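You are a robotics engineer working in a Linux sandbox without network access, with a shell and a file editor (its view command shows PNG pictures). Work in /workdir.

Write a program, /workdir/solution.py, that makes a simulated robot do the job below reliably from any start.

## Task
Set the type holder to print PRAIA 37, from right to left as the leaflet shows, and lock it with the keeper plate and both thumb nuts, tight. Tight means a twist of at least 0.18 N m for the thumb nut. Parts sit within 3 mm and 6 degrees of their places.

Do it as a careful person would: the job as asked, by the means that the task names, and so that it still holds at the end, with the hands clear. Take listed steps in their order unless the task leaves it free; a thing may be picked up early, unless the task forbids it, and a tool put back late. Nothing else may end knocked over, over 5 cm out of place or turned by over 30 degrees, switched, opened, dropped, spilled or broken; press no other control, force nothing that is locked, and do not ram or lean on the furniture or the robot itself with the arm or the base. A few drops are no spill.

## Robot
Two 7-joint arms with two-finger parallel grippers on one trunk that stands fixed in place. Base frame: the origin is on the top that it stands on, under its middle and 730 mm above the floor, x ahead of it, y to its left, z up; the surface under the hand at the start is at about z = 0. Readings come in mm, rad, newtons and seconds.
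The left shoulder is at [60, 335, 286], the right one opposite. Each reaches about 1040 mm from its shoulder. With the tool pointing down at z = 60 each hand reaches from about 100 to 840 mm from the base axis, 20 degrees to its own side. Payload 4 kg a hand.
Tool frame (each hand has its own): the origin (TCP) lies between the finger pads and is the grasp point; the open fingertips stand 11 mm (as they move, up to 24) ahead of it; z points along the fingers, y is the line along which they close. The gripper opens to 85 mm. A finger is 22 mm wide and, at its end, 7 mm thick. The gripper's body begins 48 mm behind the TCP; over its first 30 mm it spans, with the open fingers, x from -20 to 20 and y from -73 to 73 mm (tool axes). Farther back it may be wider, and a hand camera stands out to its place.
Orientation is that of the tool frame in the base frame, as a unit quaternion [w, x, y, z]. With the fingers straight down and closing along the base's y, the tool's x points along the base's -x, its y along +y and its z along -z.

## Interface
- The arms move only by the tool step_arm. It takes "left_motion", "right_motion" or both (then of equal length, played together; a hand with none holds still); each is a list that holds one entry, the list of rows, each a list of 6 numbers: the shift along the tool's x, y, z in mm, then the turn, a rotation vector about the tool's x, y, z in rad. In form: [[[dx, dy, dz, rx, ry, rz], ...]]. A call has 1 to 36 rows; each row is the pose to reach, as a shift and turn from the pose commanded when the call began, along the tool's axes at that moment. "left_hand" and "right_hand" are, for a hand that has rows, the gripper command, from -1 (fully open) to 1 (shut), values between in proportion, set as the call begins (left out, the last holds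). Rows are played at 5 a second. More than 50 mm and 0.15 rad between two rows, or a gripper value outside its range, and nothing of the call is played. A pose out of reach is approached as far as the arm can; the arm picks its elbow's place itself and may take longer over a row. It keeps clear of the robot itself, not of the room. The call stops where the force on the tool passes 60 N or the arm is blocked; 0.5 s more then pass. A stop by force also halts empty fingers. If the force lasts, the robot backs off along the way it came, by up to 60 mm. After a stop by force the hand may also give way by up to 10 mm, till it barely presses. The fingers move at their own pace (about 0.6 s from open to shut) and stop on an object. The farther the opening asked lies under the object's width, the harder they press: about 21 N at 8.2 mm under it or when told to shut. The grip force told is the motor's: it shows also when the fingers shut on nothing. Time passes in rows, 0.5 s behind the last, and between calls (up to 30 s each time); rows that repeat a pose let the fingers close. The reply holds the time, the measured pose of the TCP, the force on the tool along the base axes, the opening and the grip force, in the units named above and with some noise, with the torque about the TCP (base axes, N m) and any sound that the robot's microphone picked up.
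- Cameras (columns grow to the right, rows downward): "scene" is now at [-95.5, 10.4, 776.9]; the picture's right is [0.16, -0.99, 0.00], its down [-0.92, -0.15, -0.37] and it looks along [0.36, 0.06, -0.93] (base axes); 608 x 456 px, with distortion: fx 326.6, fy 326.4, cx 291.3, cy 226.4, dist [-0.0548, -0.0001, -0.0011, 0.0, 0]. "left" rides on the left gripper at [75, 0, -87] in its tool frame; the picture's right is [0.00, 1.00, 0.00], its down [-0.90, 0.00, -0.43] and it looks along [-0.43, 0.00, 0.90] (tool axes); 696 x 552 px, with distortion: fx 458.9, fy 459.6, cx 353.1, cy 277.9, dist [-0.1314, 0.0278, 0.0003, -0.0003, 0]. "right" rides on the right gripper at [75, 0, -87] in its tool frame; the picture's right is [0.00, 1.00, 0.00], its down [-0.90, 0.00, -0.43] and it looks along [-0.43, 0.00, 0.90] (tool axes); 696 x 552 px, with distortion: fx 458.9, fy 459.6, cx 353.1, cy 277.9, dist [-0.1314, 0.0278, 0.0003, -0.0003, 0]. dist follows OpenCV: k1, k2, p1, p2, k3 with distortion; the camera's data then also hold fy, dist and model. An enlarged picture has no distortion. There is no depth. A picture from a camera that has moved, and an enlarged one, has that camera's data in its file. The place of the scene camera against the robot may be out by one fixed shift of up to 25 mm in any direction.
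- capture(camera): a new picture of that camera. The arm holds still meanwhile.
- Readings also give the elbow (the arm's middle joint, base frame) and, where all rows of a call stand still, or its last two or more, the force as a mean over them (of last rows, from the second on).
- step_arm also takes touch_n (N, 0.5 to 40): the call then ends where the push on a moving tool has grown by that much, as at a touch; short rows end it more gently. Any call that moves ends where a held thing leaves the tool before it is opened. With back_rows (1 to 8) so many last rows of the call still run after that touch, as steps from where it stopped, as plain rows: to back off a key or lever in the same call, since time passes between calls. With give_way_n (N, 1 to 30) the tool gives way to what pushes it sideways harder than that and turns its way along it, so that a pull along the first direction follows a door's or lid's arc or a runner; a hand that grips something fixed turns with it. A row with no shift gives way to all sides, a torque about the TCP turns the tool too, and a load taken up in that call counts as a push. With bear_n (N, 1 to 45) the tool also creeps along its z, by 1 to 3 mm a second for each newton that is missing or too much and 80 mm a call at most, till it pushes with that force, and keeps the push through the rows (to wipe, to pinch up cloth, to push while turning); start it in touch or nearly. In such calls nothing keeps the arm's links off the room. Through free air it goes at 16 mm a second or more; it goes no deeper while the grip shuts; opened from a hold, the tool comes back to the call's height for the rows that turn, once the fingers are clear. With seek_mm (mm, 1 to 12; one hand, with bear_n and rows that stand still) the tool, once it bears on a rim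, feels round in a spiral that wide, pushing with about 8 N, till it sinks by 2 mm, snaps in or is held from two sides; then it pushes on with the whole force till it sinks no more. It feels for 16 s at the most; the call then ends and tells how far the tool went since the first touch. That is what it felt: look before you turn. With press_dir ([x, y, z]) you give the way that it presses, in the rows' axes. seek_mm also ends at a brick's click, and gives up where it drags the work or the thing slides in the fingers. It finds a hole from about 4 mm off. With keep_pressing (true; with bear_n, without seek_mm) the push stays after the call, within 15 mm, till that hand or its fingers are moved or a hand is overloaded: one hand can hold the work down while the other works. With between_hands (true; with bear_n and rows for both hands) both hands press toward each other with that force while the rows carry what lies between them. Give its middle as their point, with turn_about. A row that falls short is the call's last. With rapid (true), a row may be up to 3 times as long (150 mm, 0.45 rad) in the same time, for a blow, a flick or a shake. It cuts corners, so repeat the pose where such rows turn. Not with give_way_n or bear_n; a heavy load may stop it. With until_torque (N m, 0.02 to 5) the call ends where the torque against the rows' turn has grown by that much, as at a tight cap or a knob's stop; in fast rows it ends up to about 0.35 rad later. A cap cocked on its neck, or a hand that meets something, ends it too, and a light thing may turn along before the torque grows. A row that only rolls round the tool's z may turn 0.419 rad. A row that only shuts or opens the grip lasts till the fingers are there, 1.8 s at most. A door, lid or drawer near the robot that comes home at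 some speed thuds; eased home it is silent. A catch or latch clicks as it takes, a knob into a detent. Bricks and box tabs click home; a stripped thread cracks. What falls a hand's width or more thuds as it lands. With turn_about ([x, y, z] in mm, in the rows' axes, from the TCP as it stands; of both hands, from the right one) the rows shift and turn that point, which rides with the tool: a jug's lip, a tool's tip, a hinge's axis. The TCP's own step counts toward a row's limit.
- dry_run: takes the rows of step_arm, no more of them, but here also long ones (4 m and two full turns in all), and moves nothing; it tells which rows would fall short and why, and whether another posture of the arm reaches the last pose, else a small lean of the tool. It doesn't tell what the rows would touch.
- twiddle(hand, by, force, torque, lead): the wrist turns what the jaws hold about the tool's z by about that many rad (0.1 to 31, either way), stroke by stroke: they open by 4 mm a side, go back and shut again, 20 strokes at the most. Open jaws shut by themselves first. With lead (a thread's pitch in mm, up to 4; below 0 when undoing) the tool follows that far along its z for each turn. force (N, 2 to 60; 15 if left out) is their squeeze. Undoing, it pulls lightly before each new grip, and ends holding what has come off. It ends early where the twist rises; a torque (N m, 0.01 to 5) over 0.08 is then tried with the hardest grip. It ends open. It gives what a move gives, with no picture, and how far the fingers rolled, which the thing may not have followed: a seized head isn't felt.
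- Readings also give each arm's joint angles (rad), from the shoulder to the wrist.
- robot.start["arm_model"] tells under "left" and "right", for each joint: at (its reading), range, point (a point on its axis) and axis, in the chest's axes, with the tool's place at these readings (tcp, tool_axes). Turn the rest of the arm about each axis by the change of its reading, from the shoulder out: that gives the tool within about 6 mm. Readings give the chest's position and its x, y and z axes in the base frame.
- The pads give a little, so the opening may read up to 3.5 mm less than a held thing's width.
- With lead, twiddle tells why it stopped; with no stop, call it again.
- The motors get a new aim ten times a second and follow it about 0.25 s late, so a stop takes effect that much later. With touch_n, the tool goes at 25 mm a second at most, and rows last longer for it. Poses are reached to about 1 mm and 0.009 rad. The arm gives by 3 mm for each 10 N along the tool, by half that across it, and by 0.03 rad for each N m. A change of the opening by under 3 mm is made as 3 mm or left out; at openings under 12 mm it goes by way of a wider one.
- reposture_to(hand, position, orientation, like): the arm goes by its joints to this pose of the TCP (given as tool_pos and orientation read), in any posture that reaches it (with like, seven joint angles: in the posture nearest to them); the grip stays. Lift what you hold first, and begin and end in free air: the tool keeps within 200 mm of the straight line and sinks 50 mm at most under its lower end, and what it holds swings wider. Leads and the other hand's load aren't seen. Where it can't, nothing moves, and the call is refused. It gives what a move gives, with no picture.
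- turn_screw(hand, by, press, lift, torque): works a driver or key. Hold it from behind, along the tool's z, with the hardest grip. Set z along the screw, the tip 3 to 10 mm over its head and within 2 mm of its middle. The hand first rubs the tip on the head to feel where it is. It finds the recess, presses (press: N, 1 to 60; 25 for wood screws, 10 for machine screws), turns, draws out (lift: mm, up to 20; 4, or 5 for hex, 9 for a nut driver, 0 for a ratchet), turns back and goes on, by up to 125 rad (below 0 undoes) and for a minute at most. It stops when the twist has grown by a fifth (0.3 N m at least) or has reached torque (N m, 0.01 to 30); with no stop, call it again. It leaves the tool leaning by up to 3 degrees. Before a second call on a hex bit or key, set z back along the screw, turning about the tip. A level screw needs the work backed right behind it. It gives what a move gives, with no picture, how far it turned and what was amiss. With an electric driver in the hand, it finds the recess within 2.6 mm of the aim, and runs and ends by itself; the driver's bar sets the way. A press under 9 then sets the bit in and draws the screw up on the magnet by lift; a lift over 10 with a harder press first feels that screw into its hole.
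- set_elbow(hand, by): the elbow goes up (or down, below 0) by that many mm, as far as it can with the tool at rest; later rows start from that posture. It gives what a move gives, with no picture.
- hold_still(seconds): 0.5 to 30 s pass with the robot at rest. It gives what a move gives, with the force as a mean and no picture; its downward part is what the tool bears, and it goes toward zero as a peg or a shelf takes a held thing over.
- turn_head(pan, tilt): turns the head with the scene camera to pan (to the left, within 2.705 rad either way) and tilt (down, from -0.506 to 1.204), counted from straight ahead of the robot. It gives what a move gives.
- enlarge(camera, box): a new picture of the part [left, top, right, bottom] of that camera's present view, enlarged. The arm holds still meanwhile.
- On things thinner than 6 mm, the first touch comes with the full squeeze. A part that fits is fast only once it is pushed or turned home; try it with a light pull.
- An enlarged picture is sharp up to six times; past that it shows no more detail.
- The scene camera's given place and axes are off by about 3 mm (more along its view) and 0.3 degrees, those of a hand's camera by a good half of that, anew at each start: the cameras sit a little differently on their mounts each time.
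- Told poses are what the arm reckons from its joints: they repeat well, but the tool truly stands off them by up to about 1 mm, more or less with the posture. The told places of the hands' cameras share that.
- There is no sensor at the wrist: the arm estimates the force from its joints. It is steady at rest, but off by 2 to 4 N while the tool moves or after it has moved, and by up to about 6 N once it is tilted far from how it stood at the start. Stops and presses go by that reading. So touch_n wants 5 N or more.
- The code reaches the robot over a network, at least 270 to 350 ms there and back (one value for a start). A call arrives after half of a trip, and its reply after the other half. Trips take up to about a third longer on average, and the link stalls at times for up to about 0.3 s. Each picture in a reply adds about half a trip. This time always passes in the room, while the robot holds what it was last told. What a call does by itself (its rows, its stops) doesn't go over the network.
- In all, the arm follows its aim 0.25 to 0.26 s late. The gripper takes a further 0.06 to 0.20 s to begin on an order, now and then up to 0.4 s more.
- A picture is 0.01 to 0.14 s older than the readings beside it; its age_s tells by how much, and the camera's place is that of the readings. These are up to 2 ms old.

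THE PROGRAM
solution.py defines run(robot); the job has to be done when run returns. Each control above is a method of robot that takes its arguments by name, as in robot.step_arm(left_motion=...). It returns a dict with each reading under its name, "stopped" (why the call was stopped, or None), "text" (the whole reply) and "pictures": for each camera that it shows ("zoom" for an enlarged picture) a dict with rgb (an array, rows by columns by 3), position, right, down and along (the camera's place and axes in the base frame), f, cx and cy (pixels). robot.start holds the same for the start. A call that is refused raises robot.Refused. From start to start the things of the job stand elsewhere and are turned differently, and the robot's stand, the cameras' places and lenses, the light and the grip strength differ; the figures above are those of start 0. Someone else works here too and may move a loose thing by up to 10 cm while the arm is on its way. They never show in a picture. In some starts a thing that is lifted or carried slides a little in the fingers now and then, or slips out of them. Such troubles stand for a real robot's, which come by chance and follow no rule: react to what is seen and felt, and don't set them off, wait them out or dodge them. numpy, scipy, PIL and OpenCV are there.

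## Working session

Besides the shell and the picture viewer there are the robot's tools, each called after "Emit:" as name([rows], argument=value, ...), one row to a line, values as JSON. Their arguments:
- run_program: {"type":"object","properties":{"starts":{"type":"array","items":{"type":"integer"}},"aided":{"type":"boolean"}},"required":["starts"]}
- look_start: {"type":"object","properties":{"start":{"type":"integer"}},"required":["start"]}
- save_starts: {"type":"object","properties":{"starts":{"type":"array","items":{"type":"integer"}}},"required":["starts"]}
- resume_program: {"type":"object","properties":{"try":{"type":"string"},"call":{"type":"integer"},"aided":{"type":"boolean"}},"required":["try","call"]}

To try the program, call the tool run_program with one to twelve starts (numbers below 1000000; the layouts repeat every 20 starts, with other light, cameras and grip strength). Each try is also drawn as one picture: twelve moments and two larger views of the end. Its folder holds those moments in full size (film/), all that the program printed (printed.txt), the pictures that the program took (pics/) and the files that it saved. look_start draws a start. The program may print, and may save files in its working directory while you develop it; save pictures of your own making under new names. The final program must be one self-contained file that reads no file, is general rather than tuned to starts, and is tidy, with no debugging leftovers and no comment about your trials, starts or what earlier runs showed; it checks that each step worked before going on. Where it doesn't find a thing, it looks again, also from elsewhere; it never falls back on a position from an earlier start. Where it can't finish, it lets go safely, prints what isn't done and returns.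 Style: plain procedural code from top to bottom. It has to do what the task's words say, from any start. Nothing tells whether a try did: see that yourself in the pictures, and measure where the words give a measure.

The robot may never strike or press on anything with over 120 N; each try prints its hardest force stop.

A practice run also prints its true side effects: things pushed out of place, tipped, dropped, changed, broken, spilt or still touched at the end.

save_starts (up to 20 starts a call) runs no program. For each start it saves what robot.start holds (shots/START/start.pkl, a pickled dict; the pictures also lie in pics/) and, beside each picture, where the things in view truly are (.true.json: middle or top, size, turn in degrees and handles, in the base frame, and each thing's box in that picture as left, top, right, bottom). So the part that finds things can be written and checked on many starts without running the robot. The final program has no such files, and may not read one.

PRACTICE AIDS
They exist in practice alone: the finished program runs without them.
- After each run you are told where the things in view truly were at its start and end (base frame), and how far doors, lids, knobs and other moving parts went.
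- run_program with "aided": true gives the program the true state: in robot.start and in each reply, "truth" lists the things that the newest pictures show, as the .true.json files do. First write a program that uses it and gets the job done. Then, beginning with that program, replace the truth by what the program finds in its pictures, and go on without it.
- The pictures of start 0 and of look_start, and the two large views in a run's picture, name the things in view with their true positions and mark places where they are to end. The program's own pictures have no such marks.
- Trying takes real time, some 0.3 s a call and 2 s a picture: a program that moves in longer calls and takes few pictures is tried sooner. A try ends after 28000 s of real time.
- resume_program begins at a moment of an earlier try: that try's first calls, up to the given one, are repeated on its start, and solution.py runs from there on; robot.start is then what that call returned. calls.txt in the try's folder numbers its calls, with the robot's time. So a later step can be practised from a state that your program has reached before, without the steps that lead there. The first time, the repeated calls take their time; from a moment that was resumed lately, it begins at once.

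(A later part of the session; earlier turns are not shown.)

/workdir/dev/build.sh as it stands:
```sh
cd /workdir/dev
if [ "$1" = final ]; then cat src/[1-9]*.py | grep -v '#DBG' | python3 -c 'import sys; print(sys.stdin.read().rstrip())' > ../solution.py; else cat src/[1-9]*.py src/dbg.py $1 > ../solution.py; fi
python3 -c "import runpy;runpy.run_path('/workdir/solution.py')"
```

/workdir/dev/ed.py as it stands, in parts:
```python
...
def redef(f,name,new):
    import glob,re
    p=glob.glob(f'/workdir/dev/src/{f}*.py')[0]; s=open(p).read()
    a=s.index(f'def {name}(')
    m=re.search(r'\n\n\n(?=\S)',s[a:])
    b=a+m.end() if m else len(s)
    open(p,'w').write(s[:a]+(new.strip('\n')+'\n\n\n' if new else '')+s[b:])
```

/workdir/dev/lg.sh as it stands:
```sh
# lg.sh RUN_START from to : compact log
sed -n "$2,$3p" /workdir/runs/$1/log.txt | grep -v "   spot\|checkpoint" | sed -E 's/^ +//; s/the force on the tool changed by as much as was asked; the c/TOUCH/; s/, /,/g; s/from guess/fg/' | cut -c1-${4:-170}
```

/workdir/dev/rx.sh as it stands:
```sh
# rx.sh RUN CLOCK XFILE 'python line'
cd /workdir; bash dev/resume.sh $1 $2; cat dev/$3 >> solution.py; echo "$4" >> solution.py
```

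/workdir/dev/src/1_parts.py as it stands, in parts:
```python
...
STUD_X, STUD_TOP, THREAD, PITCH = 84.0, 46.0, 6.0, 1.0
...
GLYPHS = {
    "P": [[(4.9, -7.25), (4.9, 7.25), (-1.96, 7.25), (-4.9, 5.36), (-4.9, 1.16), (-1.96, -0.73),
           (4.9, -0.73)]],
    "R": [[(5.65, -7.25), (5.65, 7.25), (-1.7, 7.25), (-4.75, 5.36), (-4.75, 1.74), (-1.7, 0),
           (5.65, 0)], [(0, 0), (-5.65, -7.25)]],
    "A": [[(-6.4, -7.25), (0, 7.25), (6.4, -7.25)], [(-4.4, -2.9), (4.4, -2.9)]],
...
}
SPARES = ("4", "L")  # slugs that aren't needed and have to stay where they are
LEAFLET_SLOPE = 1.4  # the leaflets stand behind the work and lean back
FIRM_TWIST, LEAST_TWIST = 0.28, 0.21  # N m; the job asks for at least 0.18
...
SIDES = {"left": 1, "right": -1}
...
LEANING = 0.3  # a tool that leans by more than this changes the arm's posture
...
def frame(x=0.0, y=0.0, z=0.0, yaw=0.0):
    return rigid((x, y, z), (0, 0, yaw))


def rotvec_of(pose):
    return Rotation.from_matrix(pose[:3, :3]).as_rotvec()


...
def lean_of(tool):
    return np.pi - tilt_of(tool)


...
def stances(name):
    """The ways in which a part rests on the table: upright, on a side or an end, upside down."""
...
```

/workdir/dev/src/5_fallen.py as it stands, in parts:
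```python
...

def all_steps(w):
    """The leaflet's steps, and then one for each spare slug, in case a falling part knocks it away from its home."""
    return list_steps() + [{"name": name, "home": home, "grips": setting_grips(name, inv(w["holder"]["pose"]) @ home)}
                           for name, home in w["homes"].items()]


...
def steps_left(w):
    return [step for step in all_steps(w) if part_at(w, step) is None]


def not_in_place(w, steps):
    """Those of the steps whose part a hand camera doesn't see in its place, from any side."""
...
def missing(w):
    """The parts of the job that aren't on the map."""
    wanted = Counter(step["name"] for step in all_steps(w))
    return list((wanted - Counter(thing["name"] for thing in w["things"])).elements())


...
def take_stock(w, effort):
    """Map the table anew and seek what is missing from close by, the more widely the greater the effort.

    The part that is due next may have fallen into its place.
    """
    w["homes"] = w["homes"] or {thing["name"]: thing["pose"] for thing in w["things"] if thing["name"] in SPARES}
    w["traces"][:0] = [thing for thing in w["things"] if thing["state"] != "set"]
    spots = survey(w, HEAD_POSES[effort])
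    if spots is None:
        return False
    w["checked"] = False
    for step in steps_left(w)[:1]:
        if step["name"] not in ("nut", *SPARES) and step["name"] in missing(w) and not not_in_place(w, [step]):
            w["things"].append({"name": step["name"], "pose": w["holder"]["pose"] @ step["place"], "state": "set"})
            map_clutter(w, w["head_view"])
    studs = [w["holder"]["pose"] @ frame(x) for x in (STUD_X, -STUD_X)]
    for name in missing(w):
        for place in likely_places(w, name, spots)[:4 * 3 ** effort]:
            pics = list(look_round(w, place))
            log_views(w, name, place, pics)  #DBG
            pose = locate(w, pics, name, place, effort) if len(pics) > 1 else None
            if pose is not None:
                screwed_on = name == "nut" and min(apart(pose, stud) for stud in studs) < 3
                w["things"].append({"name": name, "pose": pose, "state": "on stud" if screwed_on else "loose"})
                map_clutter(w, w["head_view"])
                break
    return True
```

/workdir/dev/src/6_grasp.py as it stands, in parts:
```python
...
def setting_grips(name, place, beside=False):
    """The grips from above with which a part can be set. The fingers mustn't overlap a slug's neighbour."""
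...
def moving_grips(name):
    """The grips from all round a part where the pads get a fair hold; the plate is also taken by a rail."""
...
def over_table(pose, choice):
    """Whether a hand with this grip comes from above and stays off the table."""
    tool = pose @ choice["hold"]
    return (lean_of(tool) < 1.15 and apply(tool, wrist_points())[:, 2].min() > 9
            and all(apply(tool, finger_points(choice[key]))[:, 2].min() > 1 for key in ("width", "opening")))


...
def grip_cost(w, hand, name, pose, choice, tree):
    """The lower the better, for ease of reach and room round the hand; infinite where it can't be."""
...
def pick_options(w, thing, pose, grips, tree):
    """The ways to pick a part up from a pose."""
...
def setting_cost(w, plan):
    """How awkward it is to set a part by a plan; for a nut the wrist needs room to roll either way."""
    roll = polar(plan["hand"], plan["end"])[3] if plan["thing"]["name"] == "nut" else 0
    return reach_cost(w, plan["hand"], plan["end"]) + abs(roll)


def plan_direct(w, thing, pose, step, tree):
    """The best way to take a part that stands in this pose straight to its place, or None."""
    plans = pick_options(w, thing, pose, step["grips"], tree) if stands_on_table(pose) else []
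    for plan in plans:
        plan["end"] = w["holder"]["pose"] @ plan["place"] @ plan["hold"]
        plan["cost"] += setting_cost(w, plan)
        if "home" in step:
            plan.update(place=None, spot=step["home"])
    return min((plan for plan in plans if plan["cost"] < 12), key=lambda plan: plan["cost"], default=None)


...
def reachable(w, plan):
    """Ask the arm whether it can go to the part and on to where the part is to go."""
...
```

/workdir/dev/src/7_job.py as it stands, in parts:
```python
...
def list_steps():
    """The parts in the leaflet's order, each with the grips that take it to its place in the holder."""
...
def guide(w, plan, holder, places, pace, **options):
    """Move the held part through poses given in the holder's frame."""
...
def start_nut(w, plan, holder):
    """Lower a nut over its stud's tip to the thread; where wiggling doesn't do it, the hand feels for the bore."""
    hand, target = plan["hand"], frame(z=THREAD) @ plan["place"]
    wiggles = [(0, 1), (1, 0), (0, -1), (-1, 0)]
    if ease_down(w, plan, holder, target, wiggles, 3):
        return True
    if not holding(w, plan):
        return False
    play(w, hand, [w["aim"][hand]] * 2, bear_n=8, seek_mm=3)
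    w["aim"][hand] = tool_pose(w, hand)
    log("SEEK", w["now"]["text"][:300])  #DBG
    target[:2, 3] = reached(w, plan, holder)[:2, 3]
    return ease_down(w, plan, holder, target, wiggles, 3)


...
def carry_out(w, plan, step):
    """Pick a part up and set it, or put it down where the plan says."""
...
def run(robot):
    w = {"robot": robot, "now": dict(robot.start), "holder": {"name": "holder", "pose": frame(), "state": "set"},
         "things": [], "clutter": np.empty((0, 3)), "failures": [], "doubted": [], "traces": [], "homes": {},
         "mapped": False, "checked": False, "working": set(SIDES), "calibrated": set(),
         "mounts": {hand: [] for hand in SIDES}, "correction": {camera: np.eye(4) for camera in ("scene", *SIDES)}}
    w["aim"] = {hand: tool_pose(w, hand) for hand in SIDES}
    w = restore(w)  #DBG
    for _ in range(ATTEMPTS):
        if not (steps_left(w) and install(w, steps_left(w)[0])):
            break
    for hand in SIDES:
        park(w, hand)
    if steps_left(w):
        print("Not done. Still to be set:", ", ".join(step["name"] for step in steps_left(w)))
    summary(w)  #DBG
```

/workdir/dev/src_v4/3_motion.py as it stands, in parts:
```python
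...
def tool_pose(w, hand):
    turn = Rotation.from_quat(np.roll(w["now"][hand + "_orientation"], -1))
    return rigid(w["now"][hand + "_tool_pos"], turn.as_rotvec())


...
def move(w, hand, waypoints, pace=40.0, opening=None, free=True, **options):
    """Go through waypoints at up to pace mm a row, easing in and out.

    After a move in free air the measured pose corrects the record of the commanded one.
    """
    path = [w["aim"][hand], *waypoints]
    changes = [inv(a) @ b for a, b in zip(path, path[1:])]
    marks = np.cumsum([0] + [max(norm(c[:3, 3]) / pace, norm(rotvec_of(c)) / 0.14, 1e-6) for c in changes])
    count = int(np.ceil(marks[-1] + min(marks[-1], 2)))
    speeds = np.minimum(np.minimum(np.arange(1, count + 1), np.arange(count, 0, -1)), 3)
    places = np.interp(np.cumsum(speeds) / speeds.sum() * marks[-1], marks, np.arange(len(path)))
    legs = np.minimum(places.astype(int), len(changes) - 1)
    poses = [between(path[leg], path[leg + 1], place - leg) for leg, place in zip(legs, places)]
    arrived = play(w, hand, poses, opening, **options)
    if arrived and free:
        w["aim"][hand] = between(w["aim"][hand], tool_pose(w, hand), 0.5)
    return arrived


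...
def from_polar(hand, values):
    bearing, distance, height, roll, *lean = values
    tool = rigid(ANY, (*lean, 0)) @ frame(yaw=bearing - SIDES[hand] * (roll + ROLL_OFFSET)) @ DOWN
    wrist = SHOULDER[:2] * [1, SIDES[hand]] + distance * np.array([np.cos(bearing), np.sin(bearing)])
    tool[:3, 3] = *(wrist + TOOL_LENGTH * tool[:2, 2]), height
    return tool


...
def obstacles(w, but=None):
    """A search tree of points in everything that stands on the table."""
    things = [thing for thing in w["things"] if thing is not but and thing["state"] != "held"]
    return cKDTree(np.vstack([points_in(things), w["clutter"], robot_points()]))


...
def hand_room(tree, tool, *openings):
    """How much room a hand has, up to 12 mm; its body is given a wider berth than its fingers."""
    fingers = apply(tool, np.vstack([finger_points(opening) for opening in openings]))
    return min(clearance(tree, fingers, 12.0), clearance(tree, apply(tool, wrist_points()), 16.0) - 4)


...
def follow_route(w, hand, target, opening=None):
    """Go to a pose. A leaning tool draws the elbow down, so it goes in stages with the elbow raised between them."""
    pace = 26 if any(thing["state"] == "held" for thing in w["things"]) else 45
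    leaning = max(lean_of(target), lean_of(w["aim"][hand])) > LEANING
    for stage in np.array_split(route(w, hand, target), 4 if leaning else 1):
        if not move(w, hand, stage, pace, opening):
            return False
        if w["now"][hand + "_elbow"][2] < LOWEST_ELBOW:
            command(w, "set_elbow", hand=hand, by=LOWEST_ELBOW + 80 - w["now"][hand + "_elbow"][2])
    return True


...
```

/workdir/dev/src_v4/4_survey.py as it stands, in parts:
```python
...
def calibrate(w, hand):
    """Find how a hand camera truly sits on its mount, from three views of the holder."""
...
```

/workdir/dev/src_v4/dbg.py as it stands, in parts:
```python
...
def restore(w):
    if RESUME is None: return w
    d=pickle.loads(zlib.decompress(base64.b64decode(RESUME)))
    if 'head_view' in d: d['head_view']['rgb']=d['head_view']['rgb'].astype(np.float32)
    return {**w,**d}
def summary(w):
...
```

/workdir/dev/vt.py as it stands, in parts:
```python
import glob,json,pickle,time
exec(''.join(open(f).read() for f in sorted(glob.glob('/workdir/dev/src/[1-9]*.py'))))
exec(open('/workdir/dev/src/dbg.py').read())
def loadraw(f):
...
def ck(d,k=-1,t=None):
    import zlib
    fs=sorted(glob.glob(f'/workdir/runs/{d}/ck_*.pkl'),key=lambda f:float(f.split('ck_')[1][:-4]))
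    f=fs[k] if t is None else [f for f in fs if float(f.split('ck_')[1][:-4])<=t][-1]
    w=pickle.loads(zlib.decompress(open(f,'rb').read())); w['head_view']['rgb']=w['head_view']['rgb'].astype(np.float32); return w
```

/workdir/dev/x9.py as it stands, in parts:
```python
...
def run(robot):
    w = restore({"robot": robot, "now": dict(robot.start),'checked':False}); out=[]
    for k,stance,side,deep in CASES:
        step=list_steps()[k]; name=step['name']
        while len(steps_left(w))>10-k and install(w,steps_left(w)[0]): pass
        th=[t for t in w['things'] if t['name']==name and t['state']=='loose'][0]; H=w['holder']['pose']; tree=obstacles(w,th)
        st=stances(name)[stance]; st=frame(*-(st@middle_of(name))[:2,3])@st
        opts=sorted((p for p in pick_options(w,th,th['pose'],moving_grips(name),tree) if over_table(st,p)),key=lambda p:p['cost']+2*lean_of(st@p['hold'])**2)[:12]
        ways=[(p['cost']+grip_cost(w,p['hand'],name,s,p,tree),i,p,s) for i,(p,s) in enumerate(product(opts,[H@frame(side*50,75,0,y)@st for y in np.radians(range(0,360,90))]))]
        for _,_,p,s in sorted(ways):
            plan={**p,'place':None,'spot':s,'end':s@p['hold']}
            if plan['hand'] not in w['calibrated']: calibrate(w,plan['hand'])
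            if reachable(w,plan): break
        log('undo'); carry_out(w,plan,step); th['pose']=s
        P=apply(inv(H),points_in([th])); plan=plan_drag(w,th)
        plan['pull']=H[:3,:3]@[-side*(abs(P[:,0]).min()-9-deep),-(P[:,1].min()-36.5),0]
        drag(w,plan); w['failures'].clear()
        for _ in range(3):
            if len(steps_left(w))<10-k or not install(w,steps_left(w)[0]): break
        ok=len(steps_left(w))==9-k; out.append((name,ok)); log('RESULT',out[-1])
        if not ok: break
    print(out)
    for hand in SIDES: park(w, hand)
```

```bash
cd /workdir; f=runs/043_start237/log.txt; sed -n 16,44p $f | sed -E 's/^ +//; s/, /,/g' | grep -v measure | cut -c1-330; grep -n "429.1 s" runs/043_start237/calls.txt; ls runs/043_start237/film; grep -A14 "^SEEK" $f | head -15 | cut -c1-200
```

```text
pick L right cost 2.06 width 20.0 flaw 0.99 direct False polar [0.97,494.13,33.19,0.1,-0.52,0.0] to [-0.17,363.64,24.3,1.54,1.0,0.31]
> t401.8 r n8 [0.32] at [315.9,-680.6,274.4] err [0.2,0.5,-0.4] F [0.0,0.8,-1.5] o 28.7 g 0.1 j7 0.382 e 690  
> t404.3 r n8 [0.32] at [341.8,-462.3,274.9] err [-0.5,0.1,0.1] F [2.0,0.7,-1.6] o 28.7 g 0.0 j7 0.403 e 707  
> t406.5 r n7 [0.32] at [341.7,-315.1,275.0] err [-0.4,-0.2,0.2] F [1.9,1.0,-2.3] o 28.7 g 0.0 j7 0.274 e 701  
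> t409.8 r n12 [0.32] at [339.4,-70.6,84.9] err [0.2,0.1,0.1] F [1.8,1.7,-1.9] o 28.7 g 0.1 j7 -0.068 e 529  
> t412.9 r n4 [12,0.32] at [339.7,-77.7,61.0] err [-0.2,0.2,0.6] F [1.8,1.4,-2.8] o 28.7 g 0.1 j7 -0.089 e 518  
> t415.4 r n8 [8] at [339.9,-77.0,34.0] err [-0.0,0.9,0.2] F [1.6,1.5,-3.0] o 28.7 g 0.1 j7 -0.11 e 502  
> t416.9 r n2 [1.0] at [339.9,-77.2,33.8] err [-0.0,0.2,-0.1] F [2.0,1.8,-3.2] o 19.9 g 35.8 j7 -0.112 e 503  
> t418.5 r n4 [] at [339.6,-77.7,64.2] err [-0.3,-0.3,0.3] F [2.1,1.9,-3.7] o 19.9 g 35.8 j7 -0.091 e 521  
put down at [329.16 -104.90 6.75 | 0.0 90.0 -72.85]
> t421.9 r n10 [] at [393.4,-82.4,185.5] err [-0.4,-0.5,0.5] F [1.2,1.7,-2.7] o 19.9 g 35.7 j7 0.34 e 595  
> t423.9 r n6 [] at [367.6,-107.0,184.6] err [0.3,-0.7,-0.4] F [1.0,-0.2,-2.2] o 19.9 g 35.9 j7 0.628 e 571  
> t425.9 r n5 [] at [349.1,-112.1,184.9] err [0.3,0.5,-0.1] F [-0.2,-0.9,-2.5] o 19.9 g 35.4 j7 0.859 e 475  
> t429.1 r n10 [] at [341.2,-131.1,64.3] err [2.2,5.5,9.3] F [2.3,1.2,2.4] o 19.9 g 35.5 j7 1.18 e 281 STOP the force on the tool passed its limit at 121 N (the reading 
> t430.6 r n3 [] at [340.6,-132.7,83.8] err [-0.6,-1.6,-0.5] F [-0.9,-2.2,-2.9] o 19.9 g 36.3 j7 1.166 e 294  
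> t433.8 r n9 [] at [355.0,-109.9,193.4] err [0.3,-0.1,0.2] F [-0.4,-0.1,-2.1] o 19.9 g 35.3 j7 0.812 e 510  
> t435.8 r n6 [] at [378.6,-102.4,193.0] err [-0.5,-1.0,-0.2] F [-0.8,-0.2,-2.5] o 19.9 g 35.8 j7 0.565 e 595  
> t437.6 r n5 [] at [384.8,-81.8,192.9] err [-0.0,-0.5,-0.3] F [0.7,0.9,-2.2] o 19.9 g 35.6 j7 0.312 e 598  
> t440.5 r n10 [] at [338.3,-76.9,62.7] err [-0.9,0.5,-0.5] F [2.8,1.4,-3.4] o 19.9 g 36.0 j7 -0.079 e 522  
> t445.0 r n18 [7] at [338.9,-76.9,33.6] err [0.2,0.2,2.0] F [2.2,0.6,3.0] o 19.9 g 36.2 j7 -0.112 e 502  
> t446.2 r n1 [] at [339.0,-76.9,33.6] err [0.3,0.2,1.3] F [2.7,0.8,0.9] o 19.9 g 35.7 j7 -0.11 e 502  
> t447.6 r n2 [0.32] at [339.2,-76.9,32.4] err [0.5,0.2,0.1] F [2.8,2.0,-1.8] o 28.7 g 0.0 j7 -0.112 e 502  
> t449.7 r n6 [0.32] at [338.9,-70.3,84.3] err [0.0,0.2,0.5] F [1.8,1.6,-2.4] o 29.0 g 0.0 j7 -0.063 e 531  
> t453.5 r n13 [] at [340.9,-343.5,273.2] err [-0.3,-0.3,-0.9] F [1.3,2.7,-2.6] o 28.7 g 0.1 j7 0.325 e 704  
> t456.7 r n8 [] at [341.6,-510.3,274.3] err [0.1,1.1,0.2] F [1.8,1.4,-2.2] o 28.7 g 0.0 j7 0.386 e 706  
> t459.1 r n8 [] at [280.0,-693.9,274.4] err [0.3,0.5,0.3] F [0.6,1.4,-1.3] o 28.7 g 0.0 j7 0.407 e 693  
> t462.1 r n7 [] at [86.1,-700.2,258.9] err [-0.1,-1.1,-1.1] F [0.9,0.7,-1.1] o 28.7 g 0.0 j7 0.476 e 698  
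reposture_to t463.2 elbows [56.1,414.9,698.0] [53.0,-413.0,698.1] 
236:236 429.1 s step_arm
00_291s.png
01_410s.png
02_496s.png
03_623s.png
04_773s.png
05_1023s.png
06_1249s.png
07_1595s.png
08_1906s.png
09_2400s.png
10_2696s.png
11_2870s.png
SEEK clock: 755.7
left_tool_pos: [382.3, 37.7, 70.2]
left_orientation: [0.007, 0.719, -0.695, 0.011]
left_wrist_force: [1.3, -0.5, 0.8]
left_mean force: [-1.38, 1.02, 6.04]
left_moment: [-0.2, -0.12, 0.07]
left_opening: 26.2
left_gripper_force: 35.7
left_joint angles: [0.368, 0.681, -0.527, 1.876, 0.496,
      > t757.4 l n4 [7] at [382.3, 37.4, 70.2] err [-0.1, 0.3, 2.3] F [-0.1, 1.8, 5.6] o 26.2 g 35.8 j7 0.353 e 614  
      part at [82.14 -1.26 35.28 | -0.2 -0.2 71.72] for [82.23 -1.26 33.00 | 0.0 0.0 72.00]
      > t758.8 l n3 [] at [382.8, 37.0, 84.4] err [0.4, -0.1, 0.5] F [-0.3, -0.2, -1.0] o 26.2 g 35.8 j7 0.368 e 620  
      > t759.8 l n1 [] at [382.6, 37.0, 82.8] err [0.4, 0.6, -0.6] F [-0.2, -0.5, -0.8] o 26.2 g 35.5 j7 0.367 e 619  
      part at [83.37 0.43 47.88 | 0.0 0.0 71.72] for [84.00 0.00 48.50 | 0.0 0.0 72.00]
      > t762.1 l n13 [7] at [381.8, 36.8, 80.4] err [-0.4, 0.4, 12.5] F [0.5, 0.2, -0.7] o 26.2 g 35.8 j7 0.363 e 618 STOP the force on the tool changed by as much as was asked; the c 
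```

```bash
cd /workdir; bash dev/lg.sh 043_start237 322 345 120 | grep "^>\|^part" | sed -E 's/ o [0-9.]+ g [0-9.]+ j7 [-0-9.]+ e [0-9]+//' | head -8;  echo; tail -22 runs/043_start237/log.txt | grep -v VERIFY | cut -c1-130 | tail -9
```

```text
> t875.8 l n7 [7] at [387.3,36.1,75.2] err [0.2,-0.3,7.3] F [0.8,1.7,1.5] STOP TOUCH 
part at [84.40 3.44 40.28 | 0.0 0.3 71.72] for [84.20 3.45 33.00 | 0.0 0.0 72.00]
> t878.7 l n10 [] at [387.2,36.1,75.2] err [0.1,-0.3,2.0] F [0.4,1.9,5.2]  
part at [84.40 3.54 40.28 | 0.1 -0.0 72.37] for [84.20 3.45 38.28 | 0.0 0.0 72.00]
> t880.5 l n6 [7] at [387.1,36.1,75.2] err [-0.0,-0.3,7.3] F [0.7,1.5,0.1] STOP TOUCH 
part at [84.40 3.54 40.28 | 0.2 -0.2 72.37] for [84.20 3.45 33.00 | 0.0 0.0 72.00]
> t884.0 l n13 [] at [387.0,36.6,75.4] err [-0.1,0.2,2.2] F [3.0,1.2,-0.3]  
part at [83.90 3.46 40.48 | 0.2 -0.2 72.37] for [84.20 3.45 38.28 | 0.0 0.0 72.00]

== checkpoint 2863.9
== checkpoint 2863.9
== checkpoint 2863.9
== checkpoint 2863.9
== checkpoint 2863.9
== checkpoint 2863.9
== checkpoint 2863.9
== checkpoint 2863.9
== checkpoint 2863.9
```

```bash
cd /workdir; python3 - <<'P'
import sys
sys.path.insert(0,'/workdir/dev'); from ed import *
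sub('1_','''SPARES = ("4", "L")  # slugs that aren't needed and have to stay where they are
''','')
redef('5_','all_steps','''def note_spares(w):
    """Add a last step for each spare slug, which puts it back where it stood if a falling part knocks it away."""
    for thing in w["things"]:
        name = thing["name"]
        if name in GLYPHS and all(step["name"] != name for step in w["steps"]):
            w["steps"].append({"name": name, "home": thing["pose"], "grips": setting_grips(name, frame())})
''')
sub('5_','for step in all_steps(w) if part_at','for step in w["steps"] if part_at')
sub('5_','for step in all_steps(w))','for step in w["steps"])')
sub('5_','''    w["homes"] = w["homes"] or {thing["name"]: thing["pose"] for thing in w["things"] if thing["name"] in SPARES}
''','''    note_spares(w)
''')
sub('5_','''        if step["name"] not in ("nut", *SPARES) and step["name"] in missing(w) and not not_in_place(w, [step]):''','''        if step["name"] in missing(w) and step["name"] != "nut" and "place" in step and not not_in_place(w, [step]):''')
sub('6_','''        plan["end"] = w["holder"]["pose"] @ plan["place"] @ plan["hold"]
        plan["cost"] += setting_cost(w, plan)
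        if "home" in step:
            plan.update(place=None, spot=step["home"])
''','''        plan["end"] = w["holder"]["pose"] @ plan["place"] @ plan["hold"]
        if "home" in step:
            plan.update(place=None, spot=step["home"], end=step["home"] @ plan["hold"])
        plan["cost"] += setting_cost(w, plan)
''')
sub('7_','''"doubted": [], "traces": [], "homes": {},''','''"doubted": [], "traces": [],''')
sub('7_','''    w["aim"] = {hand: tool_pose(w, hand) for hand in SIDES}
''','''    w.update(steps=list(list_steps()), aim={hand: tool_pose(w, hand) for hand in SIDES})
''')
sub('3_','''    pace = 26 if any(thing["state"] == "held" for thing in w["things"]) else 45
    leaning = max(lean_of(target), lean_of(w["aim"][hand])) > LEANING
''','''    leaning = max(lean_of(target), lean_of(w["aim"][hand])) > LEANING
    pace = 15 if leaning else 26 if any(thing["state"] == "held" for thing in w["things"]) else 45
''')
sub('3_','''    marks = np.cumsum([0] + [max(norm(c[:3, 3]) / pace, norm(rotvec_of(c)) / 0.14, 1e-6) for c in changes])''','''    turn = 0.14 if pace > 15 else 0.08
    marks = np.cumsum([0] + [max(norm(c[:3, 3]) / pace, norm(rotvec_of(c)) / turn, 1e-6) for c in changes])''')
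P
sed -i "s/'checked':False}/'checked':False,'steps':list(list_steps())}/" dev/x8.py dev/x9.py
python3 - <<'P'
s=open('/workdir/dev/src/dbg.py').read()
s=s.replace("    return {**w,**d}","    if 'steps' in d: d['steps'][:10]=list_steps()\n    return {**w,**d}")
open('/workdir/dev/src/dbg.py','w').write(s)
P
cat > /tmp/t.py <<'P'
exec(open('/workdir/dev/vt.py').read())
w=ck('031_start237',t=355); th=[t for t in w['things'] if t['name']=='L'][0]; tree=obstacles(w,th)
for z in (24.3,54,64,90): print(z,hand_room(tree,from_polar('right',[-0.17,363.64,z,1.54,1.0,0.31]),29,20))
P
python3 /tmp/t.py
```

```text
24.3 -3.019360085327786
54 -1.5904337036797656
64 -1.0820543892608678
90 -1.676347127487983
```

```bash
cd /workdir; cat > dev/x10.py <<'P'

_restore=restore
def restore(w):
    w=_restore(w); note_spares(w)
    for name,stance,moves in (('4',0,[frame(-15,5,0,0.8)]),('L',1,[frame(10,-10,0,y) for y in np.radians(range(0,360,45))])):
        th=[t for t in w['things'] if t['name']==name][0]; tree=obstacles(w,th); st=stances(name)[stance]
        opts=sorted((p for p in pick_options(w,th,th['pose'],moving_grips(name),tree) if over_table(st,p)),key=lambda p:p['cost']+2*lean_of(st@p['hold'])**2)[:20]
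        ways=sorted((p['cost']+2*grip_cost(w,p['hand'],name,th['pose']@m@st,p,tree),i,p,th['pose']@m@st) for i,(p,m) in enumerate(product(opts,moves)))
        for c,_,p,s in ways:
            if c>6: break
            plan={**p,'place':None,'spot':s,'end':s@p['hold']}
            if plan['hand'] not in w['calibrated']: calibrate(w,plan['hand'])
            if reachable(w,plan): carry_out(w,plan,None); break
    w['mapped']=False; w['failures'].clear(); return w
_start,_ease=start_nut,ease_down
def start_nut(w,plan,holder):
    global ease_down
    first=[True]
    def ease_down(w,plan,holder,target,wig,press=0):
        if first: first.clear(); guide(w,plan,holder,[frame(z=-press)@target],1.5,free=False,touch_n=7); return False
        return _ease(w,plan,holder,target,wig,press)
    H=holder@frame(1.2*np.sign(plan['place'][0,3]),-1)
    guide(w,plan,H,[frame(z=STUD_TOP+2.5-plan['place'][2,3])@plan['place']],3)
    ok=_start(w,plan,H); ease_down=_ease; print(ok); return ok
P
sed -i 's/log("SEEK", w\["now"\]\["text"\]\[:300\])/log("SEEK", w["now"]["stopped"])/' dev/src/7_job.py
bash dev/rx.sh 031_start237 354.6 x10.py ''
```

```text
202 354.6 s step_arm
```

Emit:
resume_program(try="031_start237", call=202)

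```text
start 237: the program ran to its end; ended at 1035 s after 165 calls; force stops 0; side effects: none; picture: runs/044_start237/film.png
truly, at the start (base frame, mm): type holder middle [425.0, 122.0, 23.0], turned -88.0 degrees; letter p slug middle [338.0, 362.0, 12.0], turned 20.0 degrees; letter r slug middle [130.0, 89.0, 12.0], turned 82.0 degrees; letter a slug middle [205.0, 245.0, 12.0], turned -146.0 degrees; letter i slug middle [448.0, -36.0, 12.0], turned -130.0 degrees; letter a slug middle [278.0, 243.0, 12.0], turned 158.0 degrees; figure three slug middle [189.0, 129.0, 12.0], turned -139.0 degrees; figure seven slug middle [198.0, 85.0, 12.0], turned -83.0 degrees; keeper plate middle [294.0, 112.0, 4.0], turned -87.0 degrees; thumb nut middle [363.0, -38.0, 8.0], turned -150.0 degrees; thumb nut middle [436.0, -117.0, 8.0], turned 100.0 degrees; foil die leaflet middle [634.0, 316.0, 133.0], turned -90.0 degrees; figure four slug middle [400.0, 265.0, 12.0], turned -90.0 degrees; heel tip middle [360.0, -318.0, 135.0], turned -90.0 degrees; heel lift middle [360.0, -318.0, 126.0], turned -90.0 degrees; heel trim middle [360.0, -318.0, 118.0], turned -90.0 degrees
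truly, at the end (base frame, mm): type holder middle [424.0, 123.0, 23.0], turned -87.0 degrees; letter p slug middle [382.0, 67.0, 26.0], turned -87.0 degrees; letter r slug middle [381.0, 83.0, 26.0], turned -87.0 degrees; letter a slug middle [380.0, 100.0, 26.0], turned -87.0 degrees; letter i slug middle [379.0, 115.0, 26.0], turned -87.0 degrees; letter a slug middle [379.0, 131.0, 26.0], turned -88.0 degrees; figure three slug middle [377.0, 158.0, 26.0], turned -87.0 degrees; figure seven slug middle [376.0, 173.0, 26.0], turned -88.0 degrees; keeper plate middle [379.0, 120.0, 26.0], turned -87.0 degrees; thumb nut middle [383.0, 36.0, 38.0], turned -171.0 degrees; thumb nut middle [375.0, 204.0, 38.0], turned 81.0 degrees; scrap tray middle [320.0, -645.0, 15.0], turned -90.0 degrees; lasted sandal middle [360.0, -408.0, 74.0], turned -90.0 degrees
True
True
set 10 picks 6 lost 0 touch 4
```

```bash
cd /workdir; f=runs/044_start237/log.txt; grep -E "^(pick|put down|LOST|SEEK)|outline|SHORT|REFUSED|^   nut" $f | sed -E 's/ z \[.*//; s/ polar.*//; s/, /,/g' | cut -c1-130 | head -40; bash dev/build.sh final; wc solution.py; awk 'length>120' solution.py; ls /tmp/unused.py && python3 /tmp/unused.py; python3 -m pyflakes solution.py 2>&1 | head
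```

```text
pick 4 left cost 0.83 width 20.0 flaw 0.31 direct False
put down at [404.76 279.50 0.00 | 0.0 0.0 -44.18]
pick plate left cost 0.46 width 42.0 flaw 0.00 direct True
pick nut left cost 0.30 width 26.8 flaw 0.00 direct True
SEEK stopped in row 2 (left hand): it sank and bears again,or is held from two sides; the commanded pose is now the measured one
   nut [-0.04 0.26 3.18 | 0.1 0.0 4.28] share 0.88
   nut [-0.04 0.13 1.04 | 0.1 0.1 10.51] share 0.86
   nut [-0.62 0.46 -0.46 | 0.3 0.0 4.08] share 0.86
   nut [-0.81 0.53 -0.60 | 0.2 0.2 -11.56] share 0.88
pick nut left cost 0.05 width 26.8 flaw 0.00 direct True
SEEK stopped in row 2 (left hand): it sank and bears again,or is held from two sides; the commanded pose is now the measured one
   nut [-0.01 0.64 2.91 | 0.0 -0.1 4.62] share 0.73
   nut [-0.05 0.27 0.89 | -0.1 -0.0 -19.16] share 0.76
   nut [-0.13 0.43 -0.57 | 0.1 -0.1 -7.49] share 0.74
   nut [-0.25 0.25 -0.46 | -0.1 0.0 -11.55] share 0.76
pick 4 right cost 0.49 width 17.0 flaw 0.21 direct False
put down at [420.00 300.00 0.00 | 0.0 0.0 -74.18]
pick 4 left cost 0.52 width 20.0 flaw 0.00 direct False
put down at [399.75 264.50 0.00 | 0.0 0.0 -90.02]
 1854 11636 88852 solution.py
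/tmp/unused.py
unused top ['run']
[(828, '    footprint = seen(other & (pic["rgb"][..., 1] < GLARE - 10), 0).astype(np.uint8)'), (829, '    footprint |= cv2.dilate(cv2.erode(footprint, disc(3)), disc(14)) & seen(hidden & ~table, 0)'), (830, '    breadth = 2 * cell * cv2.dilate(cv2.distanceTransform(footprint, cv2.DIST_L2, 3), disc(8))'), (831, '    tallest = footprint * np.interp(breadth, (0, 50, 75), (0, 50, 170))'), (1854, '        print("Not done. Still to be set:", ", ".join(step["name"] for step in steps_left(w)))')]
triple blanks 0 trailing ws 0
python3.13: No module named pyflakes
```

```bash
cd /workdir; rm -rf dev/src_v5; cp -r dev/src dev/src_v5; bash dev/build.sh
```

```text
(no output)
```

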